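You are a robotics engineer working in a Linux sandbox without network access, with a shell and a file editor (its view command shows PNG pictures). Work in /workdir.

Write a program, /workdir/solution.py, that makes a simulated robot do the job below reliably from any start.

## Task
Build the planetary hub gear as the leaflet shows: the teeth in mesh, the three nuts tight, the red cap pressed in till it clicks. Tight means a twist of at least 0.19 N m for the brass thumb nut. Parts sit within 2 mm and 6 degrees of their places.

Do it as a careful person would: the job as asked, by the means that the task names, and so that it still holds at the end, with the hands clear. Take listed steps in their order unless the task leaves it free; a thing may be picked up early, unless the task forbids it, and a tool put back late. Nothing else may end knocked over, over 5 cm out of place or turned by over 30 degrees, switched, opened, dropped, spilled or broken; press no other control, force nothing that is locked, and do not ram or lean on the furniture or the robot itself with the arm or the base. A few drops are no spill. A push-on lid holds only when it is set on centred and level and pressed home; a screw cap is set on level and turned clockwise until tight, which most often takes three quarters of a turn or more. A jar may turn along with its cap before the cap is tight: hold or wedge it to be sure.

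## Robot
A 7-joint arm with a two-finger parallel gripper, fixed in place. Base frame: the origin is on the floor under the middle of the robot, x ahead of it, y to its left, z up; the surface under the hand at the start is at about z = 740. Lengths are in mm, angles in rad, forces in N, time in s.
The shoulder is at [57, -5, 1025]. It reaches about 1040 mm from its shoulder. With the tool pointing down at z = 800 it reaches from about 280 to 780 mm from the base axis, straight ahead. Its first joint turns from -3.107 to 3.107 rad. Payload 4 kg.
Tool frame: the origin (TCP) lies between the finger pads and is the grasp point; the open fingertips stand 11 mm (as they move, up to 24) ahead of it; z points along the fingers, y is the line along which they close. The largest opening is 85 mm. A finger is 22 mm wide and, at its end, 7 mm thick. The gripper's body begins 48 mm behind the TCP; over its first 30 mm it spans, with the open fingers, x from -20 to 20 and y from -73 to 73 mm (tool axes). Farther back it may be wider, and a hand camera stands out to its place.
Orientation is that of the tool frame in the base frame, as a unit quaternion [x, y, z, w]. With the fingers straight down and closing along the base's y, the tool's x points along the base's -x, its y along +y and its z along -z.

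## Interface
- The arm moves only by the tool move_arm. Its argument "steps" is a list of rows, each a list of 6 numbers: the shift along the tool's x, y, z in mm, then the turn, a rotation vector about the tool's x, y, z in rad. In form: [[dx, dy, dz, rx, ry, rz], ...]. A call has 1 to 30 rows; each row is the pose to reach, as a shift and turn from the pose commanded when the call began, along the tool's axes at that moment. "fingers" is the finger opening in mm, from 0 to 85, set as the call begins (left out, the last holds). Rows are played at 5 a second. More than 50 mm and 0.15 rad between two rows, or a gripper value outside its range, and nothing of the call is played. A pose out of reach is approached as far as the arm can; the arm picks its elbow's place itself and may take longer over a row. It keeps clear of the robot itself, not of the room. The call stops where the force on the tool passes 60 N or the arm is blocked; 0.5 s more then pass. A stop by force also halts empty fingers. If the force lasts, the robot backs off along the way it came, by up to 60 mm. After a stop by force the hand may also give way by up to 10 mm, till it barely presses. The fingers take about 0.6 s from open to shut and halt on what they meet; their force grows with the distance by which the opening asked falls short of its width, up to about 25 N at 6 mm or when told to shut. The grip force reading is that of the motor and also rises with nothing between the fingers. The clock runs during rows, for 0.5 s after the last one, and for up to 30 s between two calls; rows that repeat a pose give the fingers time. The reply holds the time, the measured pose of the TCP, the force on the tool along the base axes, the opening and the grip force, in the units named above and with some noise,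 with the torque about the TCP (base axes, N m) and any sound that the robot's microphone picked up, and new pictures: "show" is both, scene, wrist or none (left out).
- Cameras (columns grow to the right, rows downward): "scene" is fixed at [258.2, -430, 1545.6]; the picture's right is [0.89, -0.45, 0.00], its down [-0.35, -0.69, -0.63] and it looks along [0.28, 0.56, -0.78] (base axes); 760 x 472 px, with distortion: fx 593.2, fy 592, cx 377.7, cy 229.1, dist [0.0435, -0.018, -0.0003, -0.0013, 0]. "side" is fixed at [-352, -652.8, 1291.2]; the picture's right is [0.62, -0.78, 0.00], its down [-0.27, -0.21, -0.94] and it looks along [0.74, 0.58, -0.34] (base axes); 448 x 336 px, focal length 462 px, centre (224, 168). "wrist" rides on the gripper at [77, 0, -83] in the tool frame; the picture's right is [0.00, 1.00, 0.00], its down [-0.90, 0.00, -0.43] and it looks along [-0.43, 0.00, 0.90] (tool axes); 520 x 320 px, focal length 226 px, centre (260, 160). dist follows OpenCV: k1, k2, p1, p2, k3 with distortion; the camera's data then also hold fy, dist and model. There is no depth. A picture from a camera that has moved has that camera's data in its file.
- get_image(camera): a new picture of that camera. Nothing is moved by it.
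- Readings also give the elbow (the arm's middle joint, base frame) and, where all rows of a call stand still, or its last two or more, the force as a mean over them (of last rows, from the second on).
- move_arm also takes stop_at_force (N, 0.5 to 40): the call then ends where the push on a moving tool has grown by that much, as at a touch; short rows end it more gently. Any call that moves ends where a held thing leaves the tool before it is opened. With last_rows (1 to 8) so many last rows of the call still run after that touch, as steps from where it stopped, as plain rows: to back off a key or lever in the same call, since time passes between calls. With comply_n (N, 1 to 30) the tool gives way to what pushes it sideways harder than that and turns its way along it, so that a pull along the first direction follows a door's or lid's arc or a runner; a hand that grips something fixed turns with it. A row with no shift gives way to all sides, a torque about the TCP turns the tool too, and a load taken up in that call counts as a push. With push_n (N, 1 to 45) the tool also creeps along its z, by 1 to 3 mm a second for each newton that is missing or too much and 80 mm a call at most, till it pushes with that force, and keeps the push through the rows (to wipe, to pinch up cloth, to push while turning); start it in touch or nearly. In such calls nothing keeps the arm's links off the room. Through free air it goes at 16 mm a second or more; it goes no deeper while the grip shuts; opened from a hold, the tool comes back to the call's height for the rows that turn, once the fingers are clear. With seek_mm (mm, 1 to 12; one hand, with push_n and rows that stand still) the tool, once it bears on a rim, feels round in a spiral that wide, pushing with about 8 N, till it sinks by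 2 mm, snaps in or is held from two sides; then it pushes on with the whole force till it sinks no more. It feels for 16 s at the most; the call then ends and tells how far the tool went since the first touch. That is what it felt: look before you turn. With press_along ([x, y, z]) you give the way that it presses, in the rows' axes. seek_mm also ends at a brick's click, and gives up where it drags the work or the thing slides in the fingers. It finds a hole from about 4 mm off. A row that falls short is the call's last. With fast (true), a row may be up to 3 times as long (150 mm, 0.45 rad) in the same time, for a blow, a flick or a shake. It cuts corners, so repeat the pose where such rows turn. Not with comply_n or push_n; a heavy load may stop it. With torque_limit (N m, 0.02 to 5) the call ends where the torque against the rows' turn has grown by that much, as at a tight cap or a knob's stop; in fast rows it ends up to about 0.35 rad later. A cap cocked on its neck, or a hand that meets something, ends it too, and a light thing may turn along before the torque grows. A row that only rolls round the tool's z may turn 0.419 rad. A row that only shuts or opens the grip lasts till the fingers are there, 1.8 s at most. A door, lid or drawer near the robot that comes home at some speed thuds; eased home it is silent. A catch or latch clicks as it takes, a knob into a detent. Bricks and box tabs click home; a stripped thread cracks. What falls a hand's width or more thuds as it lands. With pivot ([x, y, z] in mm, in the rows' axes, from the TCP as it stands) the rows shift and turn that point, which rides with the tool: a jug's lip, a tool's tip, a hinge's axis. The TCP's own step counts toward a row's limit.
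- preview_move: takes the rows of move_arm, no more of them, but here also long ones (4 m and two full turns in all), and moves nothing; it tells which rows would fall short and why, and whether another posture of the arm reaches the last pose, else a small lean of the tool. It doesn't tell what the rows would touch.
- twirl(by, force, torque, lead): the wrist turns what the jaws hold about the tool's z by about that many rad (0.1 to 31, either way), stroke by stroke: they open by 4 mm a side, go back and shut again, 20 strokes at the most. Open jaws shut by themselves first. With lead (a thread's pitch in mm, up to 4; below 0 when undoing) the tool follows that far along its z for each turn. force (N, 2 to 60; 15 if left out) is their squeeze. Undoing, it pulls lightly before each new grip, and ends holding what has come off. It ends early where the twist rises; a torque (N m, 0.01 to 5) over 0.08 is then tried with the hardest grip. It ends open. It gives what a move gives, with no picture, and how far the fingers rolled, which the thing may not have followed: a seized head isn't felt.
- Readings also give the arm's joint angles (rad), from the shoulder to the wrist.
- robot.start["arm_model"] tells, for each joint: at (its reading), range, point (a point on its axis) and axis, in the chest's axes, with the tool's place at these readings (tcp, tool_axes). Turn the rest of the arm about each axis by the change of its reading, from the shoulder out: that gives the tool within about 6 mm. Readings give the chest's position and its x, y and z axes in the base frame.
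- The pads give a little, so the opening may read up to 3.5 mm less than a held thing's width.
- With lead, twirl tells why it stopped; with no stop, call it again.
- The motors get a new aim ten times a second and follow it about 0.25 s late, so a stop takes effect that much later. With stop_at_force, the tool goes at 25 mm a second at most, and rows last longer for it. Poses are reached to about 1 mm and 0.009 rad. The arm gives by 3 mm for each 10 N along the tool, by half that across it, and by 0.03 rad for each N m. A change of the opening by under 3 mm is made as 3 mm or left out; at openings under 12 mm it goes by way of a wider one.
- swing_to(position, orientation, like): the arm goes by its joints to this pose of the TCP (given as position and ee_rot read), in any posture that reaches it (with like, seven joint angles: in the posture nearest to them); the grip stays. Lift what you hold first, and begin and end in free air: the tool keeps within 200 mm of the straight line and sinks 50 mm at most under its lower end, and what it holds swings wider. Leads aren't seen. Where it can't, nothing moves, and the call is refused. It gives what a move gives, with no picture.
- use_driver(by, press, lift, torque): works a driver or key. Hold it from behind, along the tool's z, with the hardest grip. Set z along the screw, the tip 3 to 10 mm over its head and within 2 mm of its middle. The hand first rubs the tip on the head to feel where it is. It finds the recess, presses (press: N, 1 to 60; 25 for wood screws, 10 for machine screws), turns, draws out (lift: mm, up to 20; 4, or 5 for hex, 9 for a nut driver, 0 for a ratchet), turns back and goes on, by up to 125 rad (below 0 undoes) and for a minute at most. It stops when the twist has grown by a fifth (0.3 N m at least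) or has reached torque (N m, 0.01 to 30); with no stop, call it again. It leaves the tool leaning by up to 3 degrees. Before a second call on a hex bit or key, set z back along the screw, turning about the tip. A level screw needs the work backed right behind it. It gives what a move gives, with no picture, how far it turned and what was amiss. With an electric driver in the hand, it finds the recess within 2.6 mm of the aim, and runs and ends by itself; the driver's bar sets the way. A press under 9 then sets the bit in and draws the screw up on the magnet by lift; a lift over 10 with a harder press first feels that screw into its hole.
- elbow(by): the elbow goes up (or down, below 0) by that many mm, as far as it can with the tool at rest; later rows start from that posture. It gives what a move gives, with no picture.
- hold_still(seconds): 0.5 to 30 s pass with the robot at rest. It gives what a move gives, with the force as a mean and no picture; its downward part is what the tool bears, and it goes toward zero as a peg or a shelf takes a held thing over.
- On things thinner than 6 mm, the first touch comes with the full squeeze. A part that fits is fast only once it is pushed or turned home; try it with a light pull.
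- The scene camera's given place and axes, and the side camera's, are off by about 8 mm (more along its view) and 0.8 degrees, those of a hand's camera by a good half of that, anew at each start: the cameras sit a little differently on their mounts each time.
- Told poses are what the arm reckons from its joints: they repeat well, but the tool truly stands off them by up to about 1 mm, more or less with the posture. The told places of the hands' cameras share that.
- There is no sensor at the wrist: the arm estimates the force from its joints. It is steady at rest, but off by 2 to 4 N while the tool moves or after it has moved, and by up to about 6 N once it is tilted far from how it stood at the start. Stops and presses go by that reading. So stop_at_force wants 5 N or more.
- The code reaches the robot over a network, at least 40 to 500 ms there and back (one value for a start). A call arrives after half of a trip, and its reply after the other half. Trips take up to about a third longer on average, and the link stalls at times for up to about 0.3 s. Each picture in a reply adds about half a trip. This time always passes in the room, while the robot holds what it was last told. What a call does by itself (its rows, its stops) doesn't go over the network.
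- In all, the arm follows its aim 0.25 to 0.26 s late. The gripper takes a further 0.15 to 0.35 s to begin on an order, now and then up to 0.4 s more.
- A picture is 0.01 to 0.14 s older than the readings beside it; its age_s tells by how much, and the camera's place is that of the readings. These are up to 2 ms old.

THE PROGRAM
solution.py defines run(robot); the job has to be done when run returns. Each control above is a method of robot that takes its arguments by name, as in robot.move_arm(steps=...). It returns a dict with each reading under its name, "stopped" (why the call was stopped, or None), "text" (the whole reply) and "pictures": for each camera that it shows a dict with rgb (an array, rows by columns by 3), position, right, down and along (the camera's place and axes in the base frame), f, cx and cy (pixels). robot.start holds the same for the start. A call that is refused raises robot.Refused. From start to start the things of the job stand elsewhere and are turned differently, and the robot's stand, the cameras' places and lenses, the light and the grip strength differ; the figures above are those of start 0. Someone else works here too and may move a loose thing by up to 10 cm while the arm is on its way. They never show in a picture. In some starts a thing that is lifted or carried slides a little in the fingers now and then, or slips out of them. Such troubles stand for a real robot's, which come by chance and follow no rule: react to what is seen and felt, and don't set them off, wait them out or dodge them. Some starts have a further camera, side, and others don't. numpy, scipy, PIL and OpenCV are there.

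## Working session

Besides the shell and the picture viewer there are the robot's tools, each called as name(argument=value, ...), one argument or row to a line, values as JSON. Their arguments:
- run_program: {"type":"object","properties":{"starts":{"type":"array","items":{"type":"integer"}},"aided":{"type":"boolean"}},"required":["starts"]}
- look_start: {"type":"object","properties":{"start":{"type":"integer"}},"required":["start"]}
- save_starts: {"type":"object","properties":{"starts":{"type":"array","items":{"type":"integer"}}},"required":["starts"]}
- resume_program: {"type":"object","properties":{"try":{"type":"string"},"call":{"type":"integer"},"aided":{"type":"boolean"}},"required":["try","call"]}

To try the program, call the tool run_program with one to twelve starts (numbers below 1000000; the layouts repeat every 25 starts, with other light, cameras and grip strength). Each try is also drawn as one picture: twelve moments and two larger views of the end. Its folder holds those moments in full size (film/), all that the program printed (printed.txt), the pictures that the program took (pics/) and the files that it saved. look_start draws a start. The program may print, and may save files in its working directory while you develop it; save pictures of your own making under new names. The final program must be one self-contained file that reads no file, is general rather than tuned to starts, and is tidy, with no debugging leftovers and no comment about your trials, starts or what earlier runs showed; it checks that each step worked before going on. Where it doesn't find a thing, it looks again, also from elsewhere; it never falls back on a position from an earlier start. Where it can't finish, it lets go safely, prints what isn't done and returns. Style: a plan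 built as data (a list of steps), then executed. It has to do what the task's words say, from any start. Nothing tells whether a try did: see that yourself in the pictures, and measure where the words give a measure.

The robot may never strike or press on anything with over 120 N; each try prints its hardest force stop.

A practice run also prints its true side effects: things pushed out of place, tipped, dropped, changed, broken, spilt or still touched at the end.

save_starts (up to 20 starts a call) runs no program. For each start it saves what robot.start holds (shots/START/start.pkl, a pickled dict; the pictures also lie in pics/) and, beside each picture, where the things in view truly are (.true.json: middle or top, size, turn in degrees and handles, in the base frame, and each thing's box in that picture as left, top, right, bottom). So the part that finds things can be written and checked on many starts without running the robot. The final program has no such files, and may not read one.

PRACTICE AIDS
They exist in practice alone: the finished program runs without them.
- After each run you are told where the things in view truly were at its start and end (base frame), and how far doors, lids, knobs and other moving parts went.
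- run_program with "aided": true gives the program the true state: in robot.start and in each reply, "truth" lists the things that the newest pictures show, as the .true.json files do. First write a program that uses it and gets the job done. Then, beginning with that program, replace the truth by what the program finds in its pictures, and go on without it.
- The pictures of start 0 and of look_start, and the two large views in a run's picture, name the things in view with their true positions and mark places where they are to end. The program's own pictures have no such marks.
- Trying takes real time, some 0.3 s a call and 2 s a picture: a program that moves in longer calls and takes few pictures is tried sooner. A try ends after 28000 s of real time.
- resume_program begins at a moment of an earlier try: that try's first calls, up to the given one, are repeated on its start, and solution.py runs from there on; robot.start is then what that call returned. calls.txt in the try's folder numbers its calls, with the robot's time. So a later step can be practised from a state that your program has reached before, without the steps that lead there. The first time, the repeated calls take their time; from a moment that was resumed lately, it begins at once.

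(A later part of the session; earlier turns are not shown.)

run_program(
  starts=[1,2,3,6,7,10,11,13,16,18],
  aided=true,
)

```text
start 1: the program ran to its end; ended at 1021 s after 521 calls; force stops 0; side effects: none; picture: runs/015_start1/film.png
truly, at the start (base frame, mm): planet carrier middle [658.0, 232.0, 768.0], turned 34.0 degrees; black ring gear middle [721.0, 420.0, 749.0], turned -90.0 degrees; planet pin middle [545.0, 467.0, 766.0], turned -76.0 degrees; planet gear middle [656.0, -33.0, 752.0], turned 15.0 degrees; planet pin middle [556.0, 424.0, 766.0], turned -76.0 degrees; planet gear middle [592.0, 45.0, 752.0], turned -96.0 degrees; planet pin middle [567.0, 382.0, 766.0], turned -76.0 degrees; planet gear middle [758.0, -23.0, 752.0], turned 170.0 degrees; bronze thrust washer middle [525.0, 86.0, 756.0], turned -90.0 degrees; bronze thrust washer middle [525.0, 40.0, 756.0], turned -90.0 degrees; bronze thrust washer middle [525.0, -6.0, 756.0], turned -90.0 degrees; bronze thrust washer middle [525.0, -52.0, 756.0], turned -90.0 degrees; sun gear middle [688.0, 58.0, 752.0], turned 153.0 degrees; blue carrier cover middle [544.0, 623.0, 749.0], turned -58.0 degrees; brass thumb nut middle [488.0, 218.0, 751.0], turned 48.0 degrees; brass thumb nut middle [421.0, 136.0, 751.0], turned -109.0 degrees
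truly, at the end (base frame, mm): planet carrier middle [658.0, 232.0, 768.0], turned 34.0 degrees; black ring gear middle [658.0, 231.0, 761.0], turned -147.0 degrees; planet pin middle [634.0, 111.0, 762.0], turned -113.0 degrees; planet gear middle [656.0, -33.0, 752.0], turned 15.0 degrees; planet pin middle [692.0, 234.0, 765.0], turned -93.0 degrees; planet gear middle [592.0, 45.0, 752.0], turned -96.0 degrees; planet pin middle [639.0, 260.0, 765.0], turned -90.0 degrees; planet gear middle [758.0, -23.0, 752.0], turned 170.0 degrees; bronze thrust washer middle [525.0, 86.0, 756.0], turned -90.0 degrees; bronze thrust washer middle [525.0, 40.0, 756.0], turned -90.0 degrees; bronze thrust washer middle [525.0, -6.0, 756.0], turned -90.0 degrees; bronze thrust washer middle [525.0, -52.0, 756.0], turned -90.0 degrees; sun gear middle [688.0, 58.0, 752.0], turned 153.0 degrees; blue carrier cover middle [544.0, 623.0, 749.0], turned -58.0 degrees; brass thumb nut middle [488.0, 218.0, 751.0], turned 48.0 degrees; brass thumb nut middle [421.0, 136.0, 751.0], turned -109.0 degrees
['[483] STEP stand pin 3 in its hole t 948.7 cpu 70.2'] 9 troubles PRINT Not done: stand pin 3 in its hole; slip washer 1 on; slip washer 2 on; sli

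start 2: the program ran to its end; ended at 1266 s after 514 calls; force stops 0; side effects: none; picture: runs/015_start2/film.png
truly, at the start (base frame, mm): planet carrier middle [454.0, 164.0, 768.0], turned 16.0 degrees; black ring gear middle [740.0, 342.0, 749.0], turned 128.0 degrees; planet pin middle [556.0, 394.0, 766.0], turned -119.0 degrees; planet gear middle [761.0, -45.0, 752.0], turned -129.0 degrees; planet pin middle [534.0, 355.0, 766.0], turned -119.0 degrees; planet gear middle [646.0, 78.0, 752.0], turned -174.0 degrees; planet pin middle [513.0, 317.0, 766.0], turned -119.0 degrees; planet gear middle [678.0, -159.0, 752.0], turned -177.0 degrees; bronze thrust washer middle [609.0, 9.0, 756.0], turned -100.0 degrees; bronze thrust washer middle [601.0, -36.0, 756.0], turned -100.0 degrees; bronze thrust washer middle [592.0, -82.0, 756.0], turned -100.0 degrees; bronze thrust washer middle [584.0, -127.0, 756.0], turned -100.0 degrees; sun gear middle [723.0, 159.0, 752.0], turned -146.0 degrees; blue carrier cover middle [693.0, 539.0, 749.0], turned 86.0 degrees; brass thumb nut middle [521.0, -76.0, 751.0], turned 81.0 degrees; brass thumb nut middle [514.0, -139.0, 751.0], turned -96.0 degrees
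truly, at the end (base frame, mm): planet carrier middle [453.0, 164.0, 768.0], turned 16.0 degrees; black ring gear middle [453.0, 164.0, 761.0], turned 149.0 degrees; planet pin middle [486.0, 156.0, 765.0], turned -134.0 degrees; planet gear middle [430.0, 140.0, 769.0], turned -95.0 degrees; planet pin middle [430.0, 140.0, 765.0], turned -133.0 degrees; planet gear middle [486.0, 156.0, 769.0], turned -168.0 degrees; planet pin middle [444.0, 197.0, 765.0], turned -131.0 degrees; planet gear middle [444.0, 197.0, 769.0], turned -144.0 degrees; bronze thrust washer middle [486.0, 156.0, 756.0], turned -81.0 degrees; bronze thrust washer middle [444.0, 197.0, 756.0], turned -63.0 degrees; bronze thrust washer middle [453.0, 164.0, 756.0], turned -68.0 degrees; bronze thrust washer middle [430.0, 140.0, 756.0], turned -112.0 degrees; sun gear middle [453.0, 164.0, 769.0], turned -122.0 degrees; blue carrier cover middle [454.0, 164.0, 791.0], turned 16.0 degrees; brass thumb nut middle [463.0, 129.0, 799.0], turned 85.0 degrees; brass thumb nut middle [418.0, 173.0, 799.0], turned -76.0 degrees
['[483] STEP press the cap in t 1203.0 cpu 14.9'] 0 troubles PRINT The hub gear is built.

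start 3: the program ran to its end; ended at 2134 s after 932 calls; force stops 0; side effects: none; picture: runs/015_start3/film.png
truly, at the start (base frame, mm): planet carrier middle [663.0, 237.0, 768.0], turned 99.0 degrees; black ring gear middle [654.0, 412.0, 749.0], turned -78.0 degrees; planet pin middle [487.0, 359.0, 766.0], turned -76.0 degrees; planet gear middle [774.0, 81.0, 752.0], turned -102.0 degrees; planet pin middle [498.0, 316.0, 766.0], turned -76.0 degrees; planet gear middle [681.0, 68.0, 752.0], turned -48.0 degrees; planet pin middle [509.0, 273.0, 766.0], turned -76.0 degrees; planet gear middle [705.0, -201.0, 752.0], turned -101.0 degrees; bronze thrust washer middle [492.0, 120.0, 756.0], turned -100.0 degrees; bronze thrust washer middle [485.0, 75.0, 756.0], turned -100.0 degrees; bronze thrust washer middle [477.0, 30.0, 756.0], turned -100.0 degrees; bronze thrust washer middle [470.0, -16.0, 756.0], turned -100.0 degrees; sun gear middle [687.0, -112.0, 752.0], turned 1.0 degrees; blue carrier cover middle [459.0, 621.0, 749.0], turned -132.0 degrees; brass thumb nut middle [635.0, -20.0, 751.0], turned 128.0 degrees; brass thumb nut middle [501.0, 209.0, 751.0], turned -125.0 degrees
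truly, at the end (base frame, mm): planet carrier middle [663.0, 236.0, 768.0], turned 98.0 degrees; black ring gear middle [663.0, 236.0, 761.0], turned -48.0 degrees; planet pin middle [675.0, 268.0, 765.0], turned -93.0 degrees; planet gear middle [629.0, 232.0, 769.0], turned -75.0 degrees; planet pin middle [629.0, 232.0, 765.0], turned -100.0 degrees; planet gear middle [675.0, 268.0, 769.0], turned -29.0 degrees; planet pin middle [683.0, 210.0, 765.0], turned -86.0 degrees; planet gear middle [683.0, 210.0, 769.0], turned -52.0 degrees; bronze thrust washer middle [629.0, 232.0, 756.0], turned -56.0 degrees; bronze thrust washer middle [675.0, 268.0, 756.0], turned -96.0 degrees; bronze thrust washer middle [684.0, 210.0, 756.0], turned -65.0 degrees; bronze thrust washer middle [663.0, 236.0, 756.0], turned -67.0 degrees; sun gear middle [663.0, 237.0, 769.0], turned 39.0 degrees; blue carrier cover middle [663.0, 236.0, 791.0], turned -143.0 degrees; brass thumb nut middle [699.0, 242.0, 799.0], turned 102.0 degrees; brass thumb nut middle [649.0, 202.0, 799.0], turned -168.0 degrees
['[911] STEP press the cap in t 2097.6 cpu 20.2'] 11 troubles PRINT The hub gear is built.

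start 6: the program ran to its end; ended at 1201 s after 509 calls; force stops 0; side effects: none; picture: runs/015_start6/film.png
truly, at the start (base frame, mm): planet carrier middle [612.0, 189.0, 768.0], turned -85.0 degrees; black ring gear middle [677.0, 357.0, 749.0], turned 102.0 degrees; planet pin middle [485.0, 318.0, 766.0], turned -113.0 degrees; planet gear middle [746.0, 12.0, 752.0], turned -38.0 degrees; planet pin middle [468.0, 278.0, 766.0], turned -113.0 degrees; planet gear middle [581.0, -187.0, 752.0], turned 123.0 degrees; planet pin middle [451.0, 237.0, 766.0], turned -113.0 degrees; planet gear middle [386.0, 165.0, 752.0], turned 11.0 degrees; bronze thrust washer middle [476.0, 50.0, 756.0], turned -84.0 degrees; bronze thrust washer middle [480.0, 4.0, 756.0], turned -84.0 degrees; bronze thrust washer middle [485.0, -42.0, 756.0], turned -84.0 degrees; bronze thrust washer middle [489.0, -88.0, 756.0], turned -84.0 degrees; sun gear middle [695.0, -110.0, 752.0], turned -32.0 degrees; blue carrier cover middle [571.0, 650.0, 749.0], turned 103.0 degrees; brass thumb nut middle [720.0, 240.0, 751.0], turned 180.0 degrees; brass thumb nut middle [663.0, 36.0, 751.0], turned -77.0 degrees
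truly, at the end (base frame, mm): planet carrier middle [611.0, 189.0, 768.0], turned -86.0 degrees; black ring gear middle [611.0, 190.0, 761.0], turned 50.0 degrees; planet pin middle [597.0, 159.0, 765.0], turned -139.0 degrees; planet gear middle [592.0, 217.0, 769.0], turned -145.0 degrees; planet pin middle [592.0, 217.0, 765.0], turned -123.0 degrees; planet gear middle [645.0, 192.0, 769.0], turned 167.0 degrees; planet gear middle [597.0, 159.0, 769.0], turned -2.0 degrees; sun gear middle [611.0, 189.0, 769.0], turned 12.0 degrees; blue carrier cover middle [612.0, 189.0, 791.0], turned 34.0 degrees; brass thumb nut middle [574.0, 186.0, 799.0], turned 126.0 degrees; brass thumb nut middle [627.0, 222.0, 799.0], turned -83.0 degrees; brass thumb nut middle [632.0, 159.0, 799.0], turned 23.0 degrees; red hub cap middle [612.0, 189.0, 803.0], turned 119.0 degrees; pin block middle [468.0, 277.0, 749.0], turned -113.0 degrees; washer board middle [482.0, -19.0, 747.0], turned -84.0 degrees; hub gear leaflet middle [898.0, 163.0, 873.0], turned -89.0 degrees
['[487] STEP press the cap in t 1163.0 cpu 17.0'] 1 troubles PRINT The hub gear is built.

start 7: the program ran to its end; ended at 1251 s after 552 calls; force stops 0; side effects: none; picture: runs/015_start7/film.png
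truly, at the start (base frame, mm): planet carrier middle [663.0, 339.0, 768.0], turned -90.0 degrees; black ring gear middle [730.0, 518.0, 749.0], turned 105.0 degrees; planet pin middle [540.0, 562.0, 766.0], turned -78.0 degrees; planet gear middle [672.0, 1.0, 752.0], turned -81.0 degrees; planet pin middle [550.0, 519.0, 766.0], turned -78.0 degrees; planet gear middle [791.0, 173.0, 752.0], turned 29.0 degrees; planet pin middle [559.0, 476.0, 766.0], turned -78.0 degrees; planet gear middle [683.0, 220.0, 752.0], turned 80.0 degrees; bronze thrust washer middle [554.0, 211.0, 756.0], turned -90.0 degrees; bronze thrust washer middle [554.0, 165.0, 756.0], turned -90.0 degrees; bronze thrust washer middle [554.0, 119.0, 756.0], turned -90.0 degrees; bronze thrust washer middle [554.0, 73.0, 756.0], turned -90.0 degrees; sun gear middle [784.0, 2.0, 752.0], turned -135.0 degrees; blue carrier cover middle [554.0, 684.0, 749.0], turned 66.0 degrees; brass thumb nut middle [472.0, 359.0, 751.0], turned -175.0 degrees; brass thumb nut middle [526.0, 396.0, 751.0], turned -55.0 degrees
truly, at the end (base frame, mm): planet carrier middle [645.0, 329.0, 768.0], turned -91.0 degrees; black ring gear middle [645.0, 330.0, 761.0], turned 3.0 degrees; planet gear middle [629.0, 359.0, 769.0], turned -50.0 degrees; planet gear middle [628.0, 301.0, 769.0], turned 46.0 degrees; planet gear middle [679.0, 329.0, 769.0], turned 94.0 degrees; sun gear middle [645.0, 329.0, 769.0], turned -120.0 degrees; blue carrier cover middle [645.0, 330.0, 791.0], turned 29.0 degrees; brass thumb nut middle [664.0, 361.0, 799.0], turned 150.0 degrees; brass thumb nut middle [663.0, 297.0, 799.0], turned -99.0 degrees; brass thumb nut middle [608.0, 330.0, 799.0], turned 26.0 degrees;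 red hub cap middle [645.0, 330.0, 803.0], turned 122.0 degrees; washer board middle [554.0, 142.0, 747.0], turned -90.0 degrees; pin block middle [550.0, 519.0, 749.0], turned -78.0 degrees
['[531] STEP press the cap in t 1216.8 cpu 16.2'] 0 troubles PRINT The hub gear is built.

start 10: the program ran to its end; ended at 1408 s after 596 calls; force stops 0; side effects: none; picture: runs/015_start10/film.png
truly, at the start (base frame, mm): planet carrier middle [591.0, 172.0, 768.0], turned 180.0 degrees; black ring gear middle [687.0, 434.0, 749.0], turned 165.0 degrees; planet pin middle [471.0, 382.0, 766.0], turned -82.0 degrees; planet gear middle [551.0, -207.0, 752.0], turned -34.0 degrees; planet pin middle [478.0, 338.0, 766.0], turned -82.0 degrees; planet gear middle [866.0, -129.0, 752.0], turned -63.0 degrees; planet pin middle [484.0, 295.0, 766.0], turned -82.0 degrees; planet gear middle [628.0, 13.0, 752.0], turned 5.0 degrees; bronze thrust washer middle [499.0, 30.0, 756.0], turned -80.0 degrees; bronze thrust washer middle [507.0, -16.0, 756.0], turned -80.0 degrees; bronze thrust washer middle [515.0, -61.0, 756.0], turned -80.0 degrees; bronze thrust washer middle [524.0, -106.0, 756.0], turned -80.0 degrees; sun gear middle [652.0, -133.0, 752.0], turned -129.0 degrees; blue carrier cover middle [516.0, 589.0, 749.0], turned 142.0 degrees; brass thumb nut middle [354.0, -82.0, 751.0], turned 65.0 degrees; brass thumb nut middle [717.0, 308.0, 751.0], turned 90.0 degrees
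truly, at the end (base frame, mm): planet carrier middle [591.0, 172.0, 768.0], turned 178.0 degrees; black ring gear middle [590.0, 172.0, 761.0], turned 114.0 degrees; planet pin middle [620.0, 188.0, 765.0], turned -103.0 degrees; planet gear middle [562.0, 190.0, 769.0], turned -6.0 degrees; planet pin middle [562.0, 190.0, 765.0], turned -100.0 degrees; planet gear middle [590.0, 138.0, 769.0], turned -56.0 degrees; planet pin middle [590.0, 138.0, 765.0], turned -107.0 degrees; planet gear middle [620.0, 188.0, 769.0], turned 17.0 degrees; bronze thrust washer middle [590.0, 139.0, 756.0], turned -80.0 degrees; bronze thrust washer middle [591.0, 172.0, 756.0], turned -91.0 degrees; bronze thrust washer middle [562.0, 190.0, 756.0], turned -56.0 degrees; sun gear middle [591.0, 173.0, 769.0], turned -107.0 degrees; blue carrier cover middle [591.0, 172.0, 791.0], turned 58.0 degrees; brass thumb nut middle [622.0, 153.0, 799.0], turned 66.0 degrees; brass thumb nut middle [592.0, 209.0, 799.0], turned 167.0 degrees; brass thumb nut middle [558.0, 155.0, 799.0], turned -140.0 degrees
['[574] STEP press the cap in t 1367.4 cpu 26.4'] 1 troubles PRINT The hub gear is built.

start 11: the program ran to its end; ended at 1107 s after 505 calls; force stops 0; side effects: none; picture: runs/015_start11/film.png
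truly, at the start (base frame, mm): planet carrier middle [544.0, 213.0, 768.0], turned 175.0 degrees; black ring gear middle [711.0, 424.0, 749.0], turned -30.0 degrees; planet pin middle [444.0, 408.0, 766.0], turned -57.0 degrees; planet gear middle [631.0, 60.0, 752.0], turned -100.0 degrees; planet pin middle [468.0, 371.0, 766.0], turned -57.0 degrees; planet gear middle [497.0, -212.0, 752.0], turned 170.0 degrees; planet pin middle [492.0, 334.0, 766.0], turned -57.0 degrees; planet gear middle [582.0, -120.0, 752.0], turned 85.0 degrees; bronze thrust washer middle [536.0, 86.0, 756.0], turned -85.0 degrees; bronze thrust washer middle [540.0, 40.0, 756.0], turned -85.0 degrees; bronze thrust washer middle [544.0, -6.0, 756.0], turned -85.0 degrees; bronze thrust washer middle [549.0, -52.0, 756.0], turned -85.0 degrees; sun gear middle [877.0, -78.0, 752.0], turned 69.0 degrees; blue carrier cover middle [574.0, 622.0, 749.0], turned -107.0 degrees; brass thumb nut middle [382.0, 99.0, 751.0], turned -34.0 degrees; brass thumb nut middle [654.0, 147.0, 751.0], turned 17.0 degrees
truly, at the end (base frame, mm): planet carrier middle [543.0, 213.0, 768.0], turned 175.0 degrees; black ring gear middle [544.0, 212.0, 761.0], turned -64.0 degrees; planet pin middle [574.0, 227.0, 765.0], turned -82.0 degrees; planet gear middle [540.0, 179.0, 769.0], turned -93.0 degrees; planet pin middle [516.0, 232.0, 765.0], turned -77.0 degrees; planet gear middle [516.0, 232.0, 769.0], turned -141.0 degrees; planet pin middle [540.0, 179.0, 765.0], turned -83.0 degrees; planet gear middle [574.0, 227.0, 769.0], turned 123.0 degrees; bronze thrust washer middle [540.0, 179.0, 756.0], turned -87.0 degrees; bronze thrust washer middle [574.0, 227.0, 756.0], turned -44.0 degrees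; bronze thrust washer middle [516.0, 232.0, 756.0], turned -55.0 degrees; bronze thrust washer middle [543.0, 213.0, 756.0], turned -90.0 degrees; sun gear middle [543.0, 213.0, 769.0], turned 142.0 degrees; blue carrier cover middle [544.0, 213.0, 791.0], turned 174.0 degrees; brass thumb nut middle [574.0, 191.0, 799.0], turned -69.0 degrees; brass thumb nut middle [547.0, 249.0, 799.0], turned -6.0 degrees
['[484] STEP press the cap in t 1074.0 cpu 15.2'] 0 troubles PRINT The hub gear is built.

start 13: the program ran to its end; ended at 1233 s after 525 calls; force stops 0; side effects: none; picture: runs/015_start13/film.png
truly, at the start (base frame, mm): planet carrier middle [730.0, 192.0, 768.0], turned -10.0 degrees; black ring gear middle [793.0, 444.0, 749.0], turned 161.0 degrees; planet pin middle [437.0, 284.0, 766.0], turned -68.0 degrees; planet gear middle [520.0, 91.0, 752.0], turned -148.0 degrees; planet pin middle [454.0, 243.0, 766.0], turned -68.0 degrees; planet gear middle [547.0, -288.0, 752.0], turned 103.0 degrees; planet pin middle [470.0, 203.0, 766.0], turned -68.0 degrees; planet gear middle [687.0, -187.0, 752.0], turned 38.0 degrees; bronze thrust washer middle [725.0, 44.0, 756.0], turned -116.0 degrees; bronze thrust washer middle [705.0, 3.0, 756.0], turned -116.0 degrees; bronze thrust washer middle [685.0, -38.0, 756.0], turned -116.0 degrees; bronze thrust washer middle [665.0, -80.0, 756.0], turned -116.0 degrees; sun gear middle [728.0, -273.0, 752.0], turned -11.0 degrees; blue carrier cover middle [421.0, 452.0, 749.0], turned 76.0 degrees; brass thumb nut middle [446.0, 23.0, 751.0], turned -76.0 degrees; brass thumb nut middle [582.0, 139.0, 751.0], turned -144.0 degrees
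truly, at the end (base frame, mm): planet carrier middle [699.0, 184.0, 768.0], turned -12.0 degrees; black ring gear middle [699.0, 184.0, 761.0], turned 174.0 degrees; planet pin middle [706.0, 217.0, 765.0], turned -82.0 degrees; planet gear middle [667.0, 173.0, 769.0], turned -147.0 degrees; planet pin middle [667.0, 173.0, 765.0], turned -88.0 degrees; planet gear middle [706.0, 217.0, 769.0], turned 165.0 degrees; planet pin middle [724.0, 162.0, 765.0], turned -82.0 degrees; planet gear middle [724.0, 162.0, 769.0], turned 69.0 degrees; sun gear middle [699.0, 184.0, 769.0], turned 31.0 degrees; blue carrier cover middle [699.0, 184.0, 791.0], turned -12.0 degrees; brass thumb nut middle [691.0, 148.0, 799.0], turned -89.0 degrees; brass thumb nut middle [671.0, 208.0, 799.0], turned -166.0 degrees; brass thumb nut middle [734.0, 196.0, 799.0], turned -3.0 degrees; red hub cap middle [699.0, 184.0, 803.0], turned -107.0 degrees; pin block middle [453.0, 243.0, 749.0], turned -68.0 degrees; washer board middle [695.0, -18.0, 747.0], turned -116.0 degrees
['[493] STEP press the cap in t 1176.6 cpu 14.7'] 0 troubles PRINT The hub gear is built.

start 16: the program ran to its end; ended at 1093 s after 514 calls; force stops 0; side effects: none; picture: runs/015_start16/film.png
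truly, at the start (base frame, mm): planet carrier middle [543.0, 114.0, 768.0], turned -162.0 degrees; black ring gear middle [444.0, 450.0, 749.0], turned 9.0 degrees; planet pin middle [628.0, 370.0, 766.0], turned -106.0 degrees; planet gear middle [720.0, 37.0, 752.0], turned -16.0 degrees; planet pin middle [616.0, 328.0, 766.0], turned -106.0 degrees; planet gear middle [489.0, -154.0, 752.0], turned 65.0 degrees; planet pin middle [604.0, 285.0, 766.0], turned -106.0 degrees; planet gear middle [642.0, -190.0, 752.0], turned -2.0 degrees; bronze thrust washer middle [575.0, -14.0, 756.0], turned -90.0 degrees; bronze thrust washer middle [575.0, -60.0, 756.0], turned -90.0 degrees; bronze thrust washer middle [575.0, -106.0, 756.0], turned -90.0 degrees; bronze thrust washer middle [575.0, -152.0, 756.0], turned -90.0 degrees; sun gear middle [875.0, -200.0, 752.0], turned -97.0 degrees; blue carrier cover middle [774.0, 433.0, 749.0], turned -15.0 degrees; brass thumb nut middle [790.0, 19.0, 751.0], turned -104.0 degrees; brass thumb nut middle [780.0, -232.0, 751.0], turned -22.0 degrees
truly, at the end (base frame, mm): planet carrier middle [543.0, 114.0, 768.0], turned -161.0 degrees; black ring gear middle [543.0, 114.0, 761.0], turned -27.0 degrees; planet pin middle [554.0, 82.0, 765.0], turned -128.0 degrees; planet gear middle [554.0, 82.0, 769.0], turned -8.0 degrees; planet pin middle [510.0, 121.0, 765.0], turned -147.0 degrees; planet gear middle [565.0, 140.0, 769.0], turned 89.0 degrees; planet pin middle [565.0, 140.0, 765.0], turned -121.0 degrees; planet gear middle [510.0, 121.0, 769.0], turned 18.0 degrees; bronze thrust washer middle [510.0, 121.0, 756.0], turned -50.0 degrees; bronze thrust washer middle [565.0, 140.0, 756.0], turned -112.0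 degrees; bronze thrust washer middle [543.0, 114.0, 756.0], turned -78.0 degrees; bronze thrust washer middle [554.0, 83.0, 756.0], turned -79.0 degrees; sun gear middle [543.0, 114.0, 769.0], turned -61.0 degrees; blue carrier cover middle [544.0, 114.0, 791.0], turned -41.0 degrees; brass thumb nut middle [579.0, 107.0, 799.0], turned -127.0 degrees; brass thumb nut middle [531.0, 149.0, 799.0], turned -22.0 degrees
['[493] STEP press the cap in t 1057.2 cpu 14.7'] 0 troubles PRINT The hub gear is built.

start 18: the program ran to its end; ended at 1354 s after 579 calls; force stops 0; side effects: none; picture: runs/015_start18/film.png
truly, at the start (base frame, mm): planet carrier middle [690.0, 292.0, 768.0], turned 98.0 degrees; black ring gear middle [657.0, 450.0, 749.0], turned -90.0 degrees; planet pin middle [484.0, 428.0, 766.0], turned -109.0 degrees; planet gear middle [535.0, -158.0, 752.0], turned 60.0 degrees; planet pin middle [469.0, 386.0, 766.0], turned -109.0 degrees; planet gear middle [605.0, 170.0, 752.0], turned 91.0 degrees; planet pin middle [455.0, 345.0, 766.0], turned -109.0 degrees; planet gear middle [727.0, -113.0, 752.0], turned -140.0 degrees; bronze thrust washer middle [525.0, 218.0, 756.0], turned -86.0 degrees; bronze thrust washer middle [528.0, 172.0, 756.0], turned -86.0 degrees; bronze thrust washer middle [531.0, 126.0, 756.0], turned -86.0 degrees; bronze thrust washer middle [534.0, 80.0, 756.0], turned -86.0 degrees; sun gear middle [382.0, 137.0, 752.0], turned 166.0 degrees; blue carrier cover middle [799.0, 584.0, 749.0], turned 98.0 degrees; brass thumb nut middle [457.0, -21.0, 751.0], turned -18.0 degrees; brass thumb nut middle [606.0, -20.0, 751.0], turned -175.0 degrees
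truly, at the end (base frame, mm): planet carrier middle [667.0, 271.0, 768.0], turned 106.0 degrees; black ring gear middle [668.0, 271.0, 761.0], turned -12.0 degrees; planet gear middle [635.0, 262.0, 769.0], turned 106.0 degrees; planet gear middle [692.0, 248.0, 769.0], turned 105.0 degrees; planet pin middle [676.0, 304.0, 765.0], turned -82.0 degrees; planet gear middle [676.0, 304.0, 769.0], turned -111.0 degrees; bronze thrust washer middle [676.0, 304.0, 756.0], turned -86.0 degrees; bronze thrust washer middle [635.0, 262.0, 756.0], turned -51.0 degrees; bronze thrust washer middle [667.0, 271.0, 756.0], turned -62.0 degrees; bronze thrust washer middle [692.0, 248.0, 756.0], turned -64.0 degrees; sun gear middle [667.0, 271.0, 769.0], turned -171.0 degrees; blue carrier cover middle [668.0, 271.0, 791.0], turned 106.0 degrees; brass thumb nut middle [703.0, 281.0, 799.0], turned -19.0 degrees; brass thumb nut middle [658.0, 235.0, 799.0], turned -172.0 degrees; brass thumb nut middle [641.0, 297.0, 799.0], turned -92.0 degrees; red hub cap middle [668.0, 271.0, 803.0], turned -65.0 degrees
['[551] STEP press the cap in t 1296.9 cpu 21.5'] 1 troubles PRINT The hub gear is built.
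```

```bash
cd /workdir; grep -n -E "TROUBLE|STOPPED|LOCATE|CRASH|SOUND|strays" runs/015_*/trace.txt | sed 's/runs.015_start//; s/.trace.txt:[0-9]*:/ /' | cut -c1-210
```

```text
1 [82] TROUBLE the hand does not get to its place
1 [96] LOCATE pin 0.92 [630. 110.] [640.1 170.5  12. ] [-0.92  0.29  0.26] ([634.0, 111.0, 22.0], 0, -113.0)
1 [102] LOCATE pin 0.89 [640. 170.] [672.1 171.2  23. ] [0.98 0.17 0.09] ([634.0, 111.0, 22.0], 0, -113.0)
1 [121] strays 0.54@180,300 0.54@180,380 0.53@180,500 0.54@180,575 0.16@240,830 0.35@295,-370 0.51@325,840 0.40@345,-370 0.51@390,840 0.30@430,-370 0.52@485,840 0.31@505,-370 0.32@560,-370 0.53@610,840 0.35@655
1 [174] strays 0.57@180,305 0.55@180,380 0.54@180,490 0.54@180,580 0.21@250,835 0.32@295,-370 0.49@320,840 0.38@340,-370 0.49@395,840 0.50@435,840 0.50@490,840 0.31@545,-370 0.50@575,840 0.30@585,-370 0.32@650,
1 [180] LOCATE pin 0.93 [180. 305.] [175.  333.    2.5] [-0.04  1.    0.  ] ([639.0, 260.0, 25.0], 0, -90.0)
1 [186] LOCATE pin 0.91 [175. 333.] [175.4 357.3   2.5] [0.04 1.   0.  ] ([639.0, 260.0, 25.0], 0, -90.0)
1 [190] TROUBLE the fingers missed the pin
1 [213] strays 0.56@180,295 0.55@180,360 0.53@180,500 0.53@180,540 0.53@180,595 0.20@240,830 0.31@255,-370 0.50@330,840 0.38@345,-370 0.51@410,840 0.52@460,840 0.29@480,-370 0.52@500,840 0.35@550,-370 0.52@610,
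1 [219] LOCATE pin 0.94 [180. 295.] [175.6 323.    2.5] [0.04 1.   0.  ] ([639.0, 260.0, 25.0], 0, -90.0)
1 [225] LOCATE pin 0.85 [176. 323.] [175.4 337.8   2.5] [-0.04  1.    0.  ] ([639.0, 260.0, 25.0], 0, -90.0)
1 [231] LOCATE pin 0.93 [180. 540.] [174.1 562.3   2.5] [-0.04  1.    0.  ] ([639.0, 260.0, 25.0], 0, -90.0)
1 [235] TROUBLE the fingers missed the pin
1 [258] strays 0.55@180,300 0.54@180,390 0.54@180,530 0.53@180,590 0.45@180,690 0.44@180,745 0.16@220,-365 0.27@250,835 0.32@300,-370 0.40@355,-370 0.53@365,840 0.29@440,-370 0.53@445,840 0.32@535,-370 0.53@600
1 [264] LOCATE pin 0.98 [180. 300.] [175.  321.3   2.5] [0.04 1.   0.  ] ([639.0, 260.0, 25.0], 0, -90.0)
1 [268] TROUBLE the fingers missed the pin
1 [287] strays 0.56@180,305 0.55@180,370 0.54@180,435 0.55@180,575 0.14@190,-330 0.13@240,830 0.33@255,-370 0.36@295,-370 0.40@355,-370 0.52@390,840 0.53@430,840 0.31@460,-370 0.54@485,840 0.32@560,-370 0.52@56
1 [293] LOCATE pin 0.93 [180. 305.] [175.8 334.1   2.5] [-0.04  1.    0.  ] ([639.0, 260.0, 25.0], 0, -90.0)
1 [299] LOCATE pin 0.82 [176. 334.] [153.8 368.3  45.5] [-0.27 -0.86  0.42] ([639.0, 260.0, 25.0], 0, -90.0)
1 [305] LOCATE pin 0.96 [180. 435.] [175.9 472.5   2.5] [0.04 1.   0.  ] ([639.0, 260.0, 25.0], 0, -90.0)
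1 [311] LOCATE pin 0.95 [176. 473.] [175.6 508.8   2.5] [0.04 1.   0.  ] ([639.0, 260.0, 25.0], 0, -90.0)
1 [315] TROUBLE the fingers missed the pin
1 [322] LOCATE pin 0.9 [176. 509.] [175.3 545.1   2.5] [0.04 1.   0.  ] ([639.0, 260.0, 25.0], 0, -90.0)
1 [341] strays 0.55@180,335 0.54@180,395 0.53@180,435 0.53@180,525 0.53@180,590 0.44@180,675 0.16@190,-330 0.20@240,830 0.32@300,-370 0.49@325,840 0.13@330,-75 0.39@360,-370 0.49@375,840 0.50@415,840 0.50@485,8
1 [347] LOCATE pin 0.89 [180. 395.] [175.  407.5   2.5] [0.04 1.   0.  ] ([639.0, 260.0, 25.0], 0, -90.0)
1 [353] LOCATE pin 0.9 [180. 590.] [175.6 627.    2.5] [0.04 1.   0.  ] ([639.0, 260.0, 25.0], 0, -90.0)
1 [359] LOCATE pin 0.87 [176. 627.] [175.2 652.3   2.5] [-0.04  1.    0.  ] ([639.0, 260.0, 25.0], 0, -90.0)
1 [365] LOCATE pin 1.0 [180. 525.] [175.  561.5   2.5] [0.04 1.   0.  ] ([639.0, 260.0, 25.0], 0, -90.0)
1 [371] LOCATE pin 0.91 [175. 561.] [174.8 597.6   2.5] [0.04 1.   0.  ] ([639.0, 260.0, 25.0], 0, -90.0)
1 [375] TROUBLE the fingers missed the pin
1 [382] LOCATE pin 0.9 [175. 598.] [175.6 632.9   2.5] [0.04 1.   0.  ] ([639.0, 260.0, 25.0], 0, -90.0)
1 [401] strays 0.54@180,295 0.55@180,360 0.54@180,425 0.54@180,485 0.54@180,580 0.45@180,690 0.16@245,830 0.36@305,-370 0.50@320,840 0.39@350,-370 0.53@395,840 0.52@430,840 0.53@490,840 0.34@565,-370 0.32@635,-
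1 [408] LOCATE pin 0.96 [180. 580.] [173.9 617.    2.5] [0.04 1.   0.  ] ([639.0, 260.0, 25.0], 0, -90.0)
1 [414] LOCATE pin 0.89 [174. 617.] [175.5 652.2   2.5] [0.04 1.   0.  ] ([639.0, 260.0, 25.0], 0, -90.0)
1 [420] LOCATE pin 0.95 [180. 295.] [175.  323.2   2.5] [-0.04  1.    0.  ] ([639.0, 260.0, 25.0], 0, -90.0)
1 [426] LOCATE pin 0.86 [175. 323.] [175.8 336.9   2.5] [0.04 1.   0.  ] ([639.0, 260.0, 25.0], 0, -90.0)
1 [432] LOCATE pin 1.01 [180. 425.] [175.9 462.4   2.5] [0.04 1.   0.  ] ([639.0, 260.0, 25.0], 0, -90.0)
1 [438] LOCATE pin 0.84 [176. 462.] [175.5 507.7   2.5] [0.04 1.   0.  ] ([639.0, 260.0, 25.0], 0, -90.0)
1 [444] LOCATE pin 0.98 [180. 485.] [175.9 522.2   2.5] [0.04 1.   0.  ] ([639.0, 260.0, 25.0], 0, -90.0)
1 [450] LOCATE pin 0.93 [176. 522.] [174.8 559.4   2.5] [0.04 1.   0.  ] ([639.0, 260.0, 25.0], 0, -90.0)
1 [454] TROUBLE the fingers missed the pin
1 [473] strays 0.55@180,305 0.54@180,390 0.54@180,500 0.54@180,560 0.19@245,830 0.30@265,-370 0.13@300,140 0.49@330,840 0.37@345,-370 0.48@375,840 0.37@380,-370 0.29@435,-370 0.48@440,840 0.48@505,840 0.49@550,
1 [479] LOCATE pin 0.93 [180. 305.] [175.  325.8   2.5] [0.04 1.   0.  ] ([639.0, 260.0, 25.0], 0, -90.0)
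1 [483] TROUBLE the fingers missed the pin
1 [502] strays 0.54@180,315 0.54@180,425 0.53@180,510 0.53@180,590 0.17@245,830 0.36@300,-370 0.51@330,840 0.41@350,-370 0.54@415,840 0.31@435,-370 0.32@485,-370 0.53@490,840 0.33@535,-370 0.51@535,840 0.52@605
1 [508] LOCATE pin 0.99 [180. 425.] [175.8 463.1   2.5] [0.04 1.   0.  ] ([639.0, 260.0, 25.0], 0, -90.0)
1 [514] LOCATE pin 0.9 [176. 463.] [174.9 483.5   2.5] [0.04 1.   0.  ] ([639.0, 260.0, 25.0], 0, -90.0)
1 [518] TROUBLE the fingers missed the pin
10 [178] strays 0.18@245,-420 0.18@315,-420 0.30@350,-110 0.19@415,-420 0.21@465,-420 0.25@600,-420 0.16@655,-160 0.27@675,-420 0.13@740,295 0.30@780,-420 0.28@925,-420
10 [216] strays 0.58@175,-365 0.59@175,-305 0.57@180,445 0.53@180,530 0.37@180,725 0.29@240,275 0.28@260,385 0.30@270,560 0.58@275,795 0.56@310,-420 0.40@335,-325 0.40@335,-205 0.28@365,125 0.29@380,-40 0.51@38
10 [326] STOPPED stopped in row 5: the held thing left the tool; the commanded pose is now the measured one [634.8, 308.0, 811.1]
10 [326] TROUBLE a move ended early (stopped in row 5: the held thing left the tool; the commanded pose is now the measured one)
10 [333] LOCATE nut 2.0 [657. 309.] [712.7 255.8  12. ] [ 0.  0. -1.] ([712.0, 256.0, 11.0], 180, 4.0)
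10 [339] LOCATE nut 1.57 [713. 256.] [712.7 255.8  12. ] [ 0.  0. -1.] ([712.0, 256.0, 11.0], 180, 4.0)
10 [356] LOCATE nut 1.64 [690.  70.] [692.4  69.2  12. ] [0.21 0.98 0.  ] ([693.0, 70.0, 12.0], 90, 165.0)
10 [591] SOUND snap
11 [183] STOPPED stopped in row 1: it sank and bears again, or is held from two sides; the commanded pose is now the measured one [574.4, 226.3, 795.9]
11 [499] SOUND snap
13 [520] SOUND snap
16 [83] STOPPED stopped in row 1: it sank and bears again, or is held from two sides; the commanded pose is now the measured one [510.9, 120.6, 797.3]
16 [509] SOUND snap
18 [181] STOPPED stopped in row 4: the held thing left the tool; the commanded pose is now the measured one [696.1, -49.8, 811.5]
18 [181] TROUBLE a move ended early (stopped in row 4: the held thing left the tool; the commanded pose is now the measured one)
18 [188] LOCATE planet 1.26 [705. -68.] [ 724.8 -111.    13. ] [0. 0. 1.] ([724.0, -111.0, 12.0], 0, -148.0)
18 [194] LOCATE planet 1.19 [ 725. -111.] [ 724.  -111.1   12. ] [0. 0. 1.] ([724.0, -111.0, 12.0], 0, -148.0)
18 [574] SOUND snap
2 [509] SOUND snap
3 [240] strays 0.20@235,-370 0.23@345,-370 0.25@410,-370 0.27@475,-370 0.15@500,230 0.27@520,-370 0.33@645,-370 0.35@730,-370 0.14@760,-10 0.36@780,-370 0.34@975,-370 0.13@1015,140
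3 [279] STOPPED stopped in row 1: it sank and bears again, or is held from two sides; the commanded pose is now the measured one [661.8, 235.1, 811.0]
3 [337] TROUBLE the nut does not come down on the cover
3 [360] TROUBLE the nut does not come down on the cover
3 [383] TROUBLE the nut does not come down on the cover
3 [406] TROUBLE the nut does not come down on the cover
3 [432] TROUBLE the nut does not come down on the cover
3 [454] TROUBLE the nut does not come down on the cover
3 [577] TROUBLE the nut does not come down on the cover
3 [648] TROUBLE the nut does not come down on the cover
3 [792] TROUBLE the nut does not come down on the cover
3 [830] TROUBLE the nut does not come down on the cover
3 [869] TROUBLE the nut does not come down on the cover
3 [927] SOUND snap
6 [40] TROUBLE the fingers missed the ring
6 [47] LOCATE ring 1.45 [676. 356.] [708.3 409.7   9. ] [0. 0. 1.] ([710.0, 411.0, 9.0], 0, 103.0)
6 [53] LOCATE ring 1.42 [708. 410.] [709.4 410.8   9. ] [0. 0. 1.] ([710.0, 411.0, 9.0], 0, 103.0)
6 [504] SOUND snap
7 [547] SOUND snap
```

```bash
cd /workdir && grep -E "NUT " runs/015_start{2,3,6,11,13}/trace.txt | sed 's/runs.015_start//; s/.trace.txt:/ /' | cut -c1-330
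```

```text
2 [309] NUT after 20.8 (([418.0, 173.0, 59.0], 0, -75.0), 16.0)
2 [314] NUT after 0.0 (([418.0, 173.0, 59.0], 0, -76.0), 16.0)
2 [360] NUT after 20.8 (([463.0, 128.0, 59.0], 0, 85.0), 16.0)
2 [367] NUT after 0.0 (([463.0, 128.0, 59.0], 0, 85.0), 16.0)
2 [383] NUT undo [-0.16, -0.17, -0.23, -0.14, -0.3, -0.35, -0.21, -0.32, -0.29, -0.08, -0.18, -0.03, -0.04, -0.01, -0.22] (([463.0, 128.0, 59.0], 0, 100.0), 16.0)
2 [415] NUT redo [0.01, -0.14, -0.03, 0.08, 0.25, 0.17, 0.39, 0.23, 0.28, 0.14, 0.15, 0.24, 0.19, 0.04, 0.33, 0.23, 0.09, 0.0, -0.05, 0.12, 0.23, -0.14, 0.08, -0.01, -0.07, 0.07, 0.16, 0.12, 0.07, 0.18] (([463.0, 128.0, 59.0], 0, 85.0), 16.0)
2 [460] NUT after 20.8 (([463.0, 129.0, 59.0], 0, 85.0), 16.0)
2 [465] NUT after 0.0 (([463.0, 129.0, 59.0], 0, 85.0), 16.0)
2 [470] NUT again (([463.0, 129.0, 59.0], 0, 85.0), 16.0)
2 [475] NUT 0.6 (([463.0, 129.0, 59.0], 0, 85.0), 16.0)
2 [480] NUT free (([463.0, 129.0, 59.0], 0, 85.0), 16.0)
3 [327] NUT after 20.8 (([501.0, 209.0, 11.0], 0, -125.0), 99.0)
3 [334] NUT after 0.0 (([501.0, 209.0, 11.0], 0, -125.0), 99.0)
3 [349] NUT after 20.8 (([501.0, 209.0, 11.0], 0, -125.0), 99.0)
3 [357] NUT after 0.0 (([501.0, 209.0, 11.0], 0, -125.0), 99.0)
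3 [372] NUT after 20.8 (([501.0, 209.0, 11.0], 0, -125.0), 99.0)
3 [380] NUT after 0.0 (([501.0, 209.0, 11.0], 0, -125.0), 99.0)
3 [395] NUT after 20.8 (([501.0, 209.0, 11.0], 0, -125.0), 99.0)
3 [403] NUT after 0.0 (([501.0, 209.0, 11.0], 0, -125.0), 99.0)
3 [422] NUT after 20.8 (([501.0, 209.0, 11.0], 0, -125.0), 99.0)
3 [429] NUT after 0.0 (([501.0, 209.0, 11.0], 0, -125.0), 99.0)
3 [444] NUT after 20.8 (([501.0, 209.0, 11.0], 0, -125.0), 99.0)
3 [451] NUT after 0.0 (([501.0, 209.0, 11.0], 0, -125.0), 99.0)
3 [466] NUT after 20.8 (([501.0, 209.0, 11.0], 0, -125.0), 99.0)
3 [474] NUT after 0.0 (([501.0, 209.0, 11.0], 0, -125.0), 99.0)
3 [519] NUT after 20.8 (([649.0, 202.0, 59.0], 0, -157.0), 99.0)
3 [526] NUT after 0.0 (([649.0, 202.0, 59.0], 0, -163.0), 99.0)
3 [542] NUT undo [-0.25, -0.1, -0.2, -0.08, -0.2, -0.23, -0.27, -0.42, -0.36, -0.18, -0.26, -0.18, -0.26, -0.14, 0.11] (([649.0, 202.0, 59.0], 0, -150.0), 99.0)
3 [574] NUT redo [0.03, 0.28, 0.2, 0.23, 0.22, 0.1, 0.25, 0.11, 0.39, 0.24, 0.36, 0.18, 0.33, 0.2, 0.23, 0.26, 0.16, 0.17, 0.04, 0.13, 0.05, 0.16, 0.05, 0.05, -0.02, -0.15, 0.08, 0.04, 0.08, 0.23] (([649.0, 202.0, 59.0], 0, -167.0), 99.0)
3 [589] NUT after 20.8 (([649.0, 202.0, 59.0], 0, -168.0), 99.0)
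3 [597] NUT after 0.0 (([649.0, 202.0, 59.0], 0, -169.0), 99.0)
3 [613] NUT undo [-0.18, -0.12, -0.39, -0.37, -0.55, -0.35, -0.29, -0.34, -0.42, -0.41, -0.32, -0.14, -0.09, -0.12, -0.18] (([649.0, 202.0, 59.0], 0, -151.0), 99.0)
3 [645] NUT redo [0.05, 0.11, 0.18, 0.19, 0.1, 0.28, 0.2, 0.42, 0.41, 0.33, 0.25, 0.18, 0.21, 0.2, 0.36, 0.24, 0.24, 0.25, 0.12, 0.18, 0.14, -0.01, 0.23, 0.1, 0.04, -0.07, -0.09, 0.08, 0.16, 0.17] (([649.0, 202.0, 59.0], 0, -167.0), 99.0)
3 [664] NUT after 20.8 (([649.0, 202.0, 59.0], 0, -168.0), 99.0)
3 [671] NUT after 0.0 (([649.0, 202.0, 59.0], 0, -168.0), 99.0)
3 [687] NUT undo [0.11, -0.23, -0.16, -0.4, -0.41, -0.22, -0.21, -0.38, -0.4, -0.22, -0.26, -0.18, -0.27, -0.44, -0.09] (([649.0, 202.0, 59.0], 0, -152.0), 99.0)
3 [719] NUT redo [0.09, 0.25, 0.13, 0.18, 0.2, 0.04, 0.15, 0.45, 0.4, 0.22, 0.41, 0.14, 0.3, 0.35, 0.39, 0.37, 0.37, 0.13, 0.42, 0.3, 0.41, 0.33, 0.14, 0.12, 0.12, 0.0, 0.0, 0.03, 0.24, 0.29] (([649.0, 202.0, 59.0], 0, -168.0), 99.0)
3 [765] NUT after 20.8 (([699.0, 242.0, 59.0], 0, 124.0), 99.0)
3 [772] NUT after 0.0 (([699.0, 242.0, 59.0], 0, 122.0), 99.0)
3 [779] NUT again (([699.0, 242.0, 59.0], 0, 119.0), 99.0)
3 [784] NUT 0.6 (([699.0, 242.0, 59.0], 0, 115.0), 99.0)
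3 [789] NUT free (([699.0, 242.0, 59.0], 0, 114.0), 99.0)
3 [804] NUT after 20.8 (([699.0, 242.0, 59.0], 0, 113.0), 98.0)
3 [810] NUT after 0.0 (([699.0, 242.0, 59.0], 0, 111.0), 98.0)
3 [817] NUT again (([699.0, 242.0, 59.0], 0, 111.0), 98.0)
3 [822] NUT 0.6 (([699.0, 242.0, 59.0], 0, 109.0), 98.0)
3 [827] NUT free (([699.0, 242.0, 59.0], 0, 108.0), 98.0)
3 [842] NUT after 20.8 (([699.0, 242.0, 59.0], 0, 107.0), 98.0)
3 [849] NUT after 0.0 (([699.0, 242.0, 59.0], 0, 107.0), 98.0)
3 [856] NUT again (([699.0, 242.0, 59.0], 0, 106.0), 98.0)
3 [861] NUT 0.6 (([699.0, 242.0, 59.0], 0, 105.0), 98.0)
3 [866] NUT free (([699.0, 242.0, 59.0], 0, 104.0), 98.0)
3 [881] NUT after 20.8 (([699.0, 242.0, 59.0], 0, 104.0), 98.0)
3 [889] NUT after 0.0 (([699.0, 242.0, 59.0], 0, 104.0), 98.0)
3 [896] NUT again (([699.0, 242.0, 59.0], 0, 104.0), 98.0)
3 [903] NUT 0.6 (([699.0, 242.0, 59.0], 0, 102.0), 98.0)
3 [908] NUT free (([699.0, 242.0, 59.0], 0, 102.0), 98.0)
6 [322] NUT after 20.8 (([627.0, 222.0, 59.0], 0, -82.0), -85.0)
6 [330] NUT after 0.0 (([627.0, 222.0, 59.0], 0, -83.0), -85.0)
6 [376] NUT after 20.8 (([574.0, 186.0, 59.0], 0, 126.0), -86.0)
6 [383] NUT after 0.0 (([574.0, 186.0, 59.0], 0, 125.0), -86.0)
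6 [399] NUT undo [0.03, 0.01, -0.06, -0.11, -0.02, 0.02, -0.16, -0.08, 0.11, 0.04, -0.03, 0.02, -0.12, 0.25, 0.22] (([574.0, 186.0, 59.0], 0, 127.0), -86.0)
6 [405] NUT redo [0.3, 0.23, 0.17, 0.49] (([574.0, 186.0, 59.0], 0, 126.0), -86.0)
6 [461] NUT after 20.8 (([574.0, 186.0, 59.0], 0, 126.0), -86.0)
6 [469] NUT after 0.0 (([574.0, 186.0, 59.0], 0, 126.0), -86.0)
6 [474] NUT again (([574.0, 186.0, 59.0], 0, 126.0), -86.0)
6 [479] NUT 0.6 (([574.0, 186.0, 59.0], 0, 126.0), -86.0)
6 [484] NUT free (([574.0, 186.0, 59.0], 0, 126.0), -86.0)
11 [319] NUT after 20.8 (([547.0, 250.0, 59.0], 0, 7.0), 175.0)
11 [324] NUT after 0.0 (([547.0, 250.0, 59.0], 0, -5.0), 175.0)
11 [371] NUT after 20.8 (([546.0, 250.0, 59.0], 0, -5.0), 175.0)
11 [378] NUT after 0.0 (([546.0, 250.0, 59.0], 0, -6.0), 175.0)
11 [394] NUT undo [0.03, -0.22, -0.34, -0.36, -0.41, -0.37, -0.37, -0.18, -0.28, -0.21, -0.23, -0.16, -0.16, -0.18, -0.12] (([546.0, 250.0, 59.0], 0, -5.0), 175.0)
11 [413] NUT redo [0.14, 0.19, 0.13, 0.19, 0.18, 0.24, 0.24, 0.3, 0.35, 0.28, 0.35, 0.33, 0.38, 0.29, 0.34, 0.43, 0.48] (([546.0, 250.0, 59.0], 0, -5.0), 175.0)
11 [459] NUT after 20.8 (([574.0, 191.0, 59.0], 0, -55.0), 175.0)
11 [466] NUT after 0.0 (([574.0, 191.0, 59.0], 0, -64.0), 175.0)
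11 [471] NUT again (([574.0, 191.0, 59.0], 0, -66.0), 175.0)
11 [476] NUT 0.6 (([574.0, 191.0, 59.0], 0, -68.0), 175.0)
11 [481] NUT free (([574.0, 191.0, 59.0], 0, -69.0), 175.0)
13 [314] NUT after 20.8 (([671.0, 208.0, 59.0], 0, -165.0), -12.0)
13 [319] NUT after 0.0 (([671.0, 209.0, 59.0], 0, -166.0), -12.0)
13 [362] NUT after 20.8 (([691.0, 148.0, 59.0], 0, -89.0), -12.0)
13 [368] NUT after 0.0 (([691.0, 148.0, 59.0], 0, -91.0), -12.0)
13 [384] NUT undo [0.06, -0.02, -0.01, -0.05, -0.05, -0.07, -0.14, -0.14, -0.09, -0.08, -0.05, -0.02, 0.07, 0.11, 0.16] (([691.0, 148.0, 59.0], 0, -76.0), -12.0)
13 [415] NUT redo [0.26, 0.35, 0.26, 0.27, 0.15, 0.25, 0.29, 0.35, 0.36, 0.39, 0.39, 0.34, 0.32, 0.33, 0.38, 0.31, 0.23, 0.22, 0.27, 0.22, 0.22, 0.19, 0.16, 0.13, 0.2, 0.28, 0.38, 0.4, 0.52] (([691.0, 148.0, 59.0], 0, -89.0), -12.0)
13 [469] NUT after 20.8 (([671.0, 208.0, 59.0], 0, -166.0), -12.0)
13 [475] NUT after 0.0 (([671.0, 208.0, 59.0], 0, -166.0), -12.0)
13 [480] NUT again (([671.0, 208.0, 59.0], 0, -166.0), -12.0)
13 [485] NUT 0.6 (([671.0, 208.0, 59.0], 0, -166.0), -12.0)
13 [490] NUT free (([671.0, 208.0, 59.0], 0, -166.0), -12.0)
```

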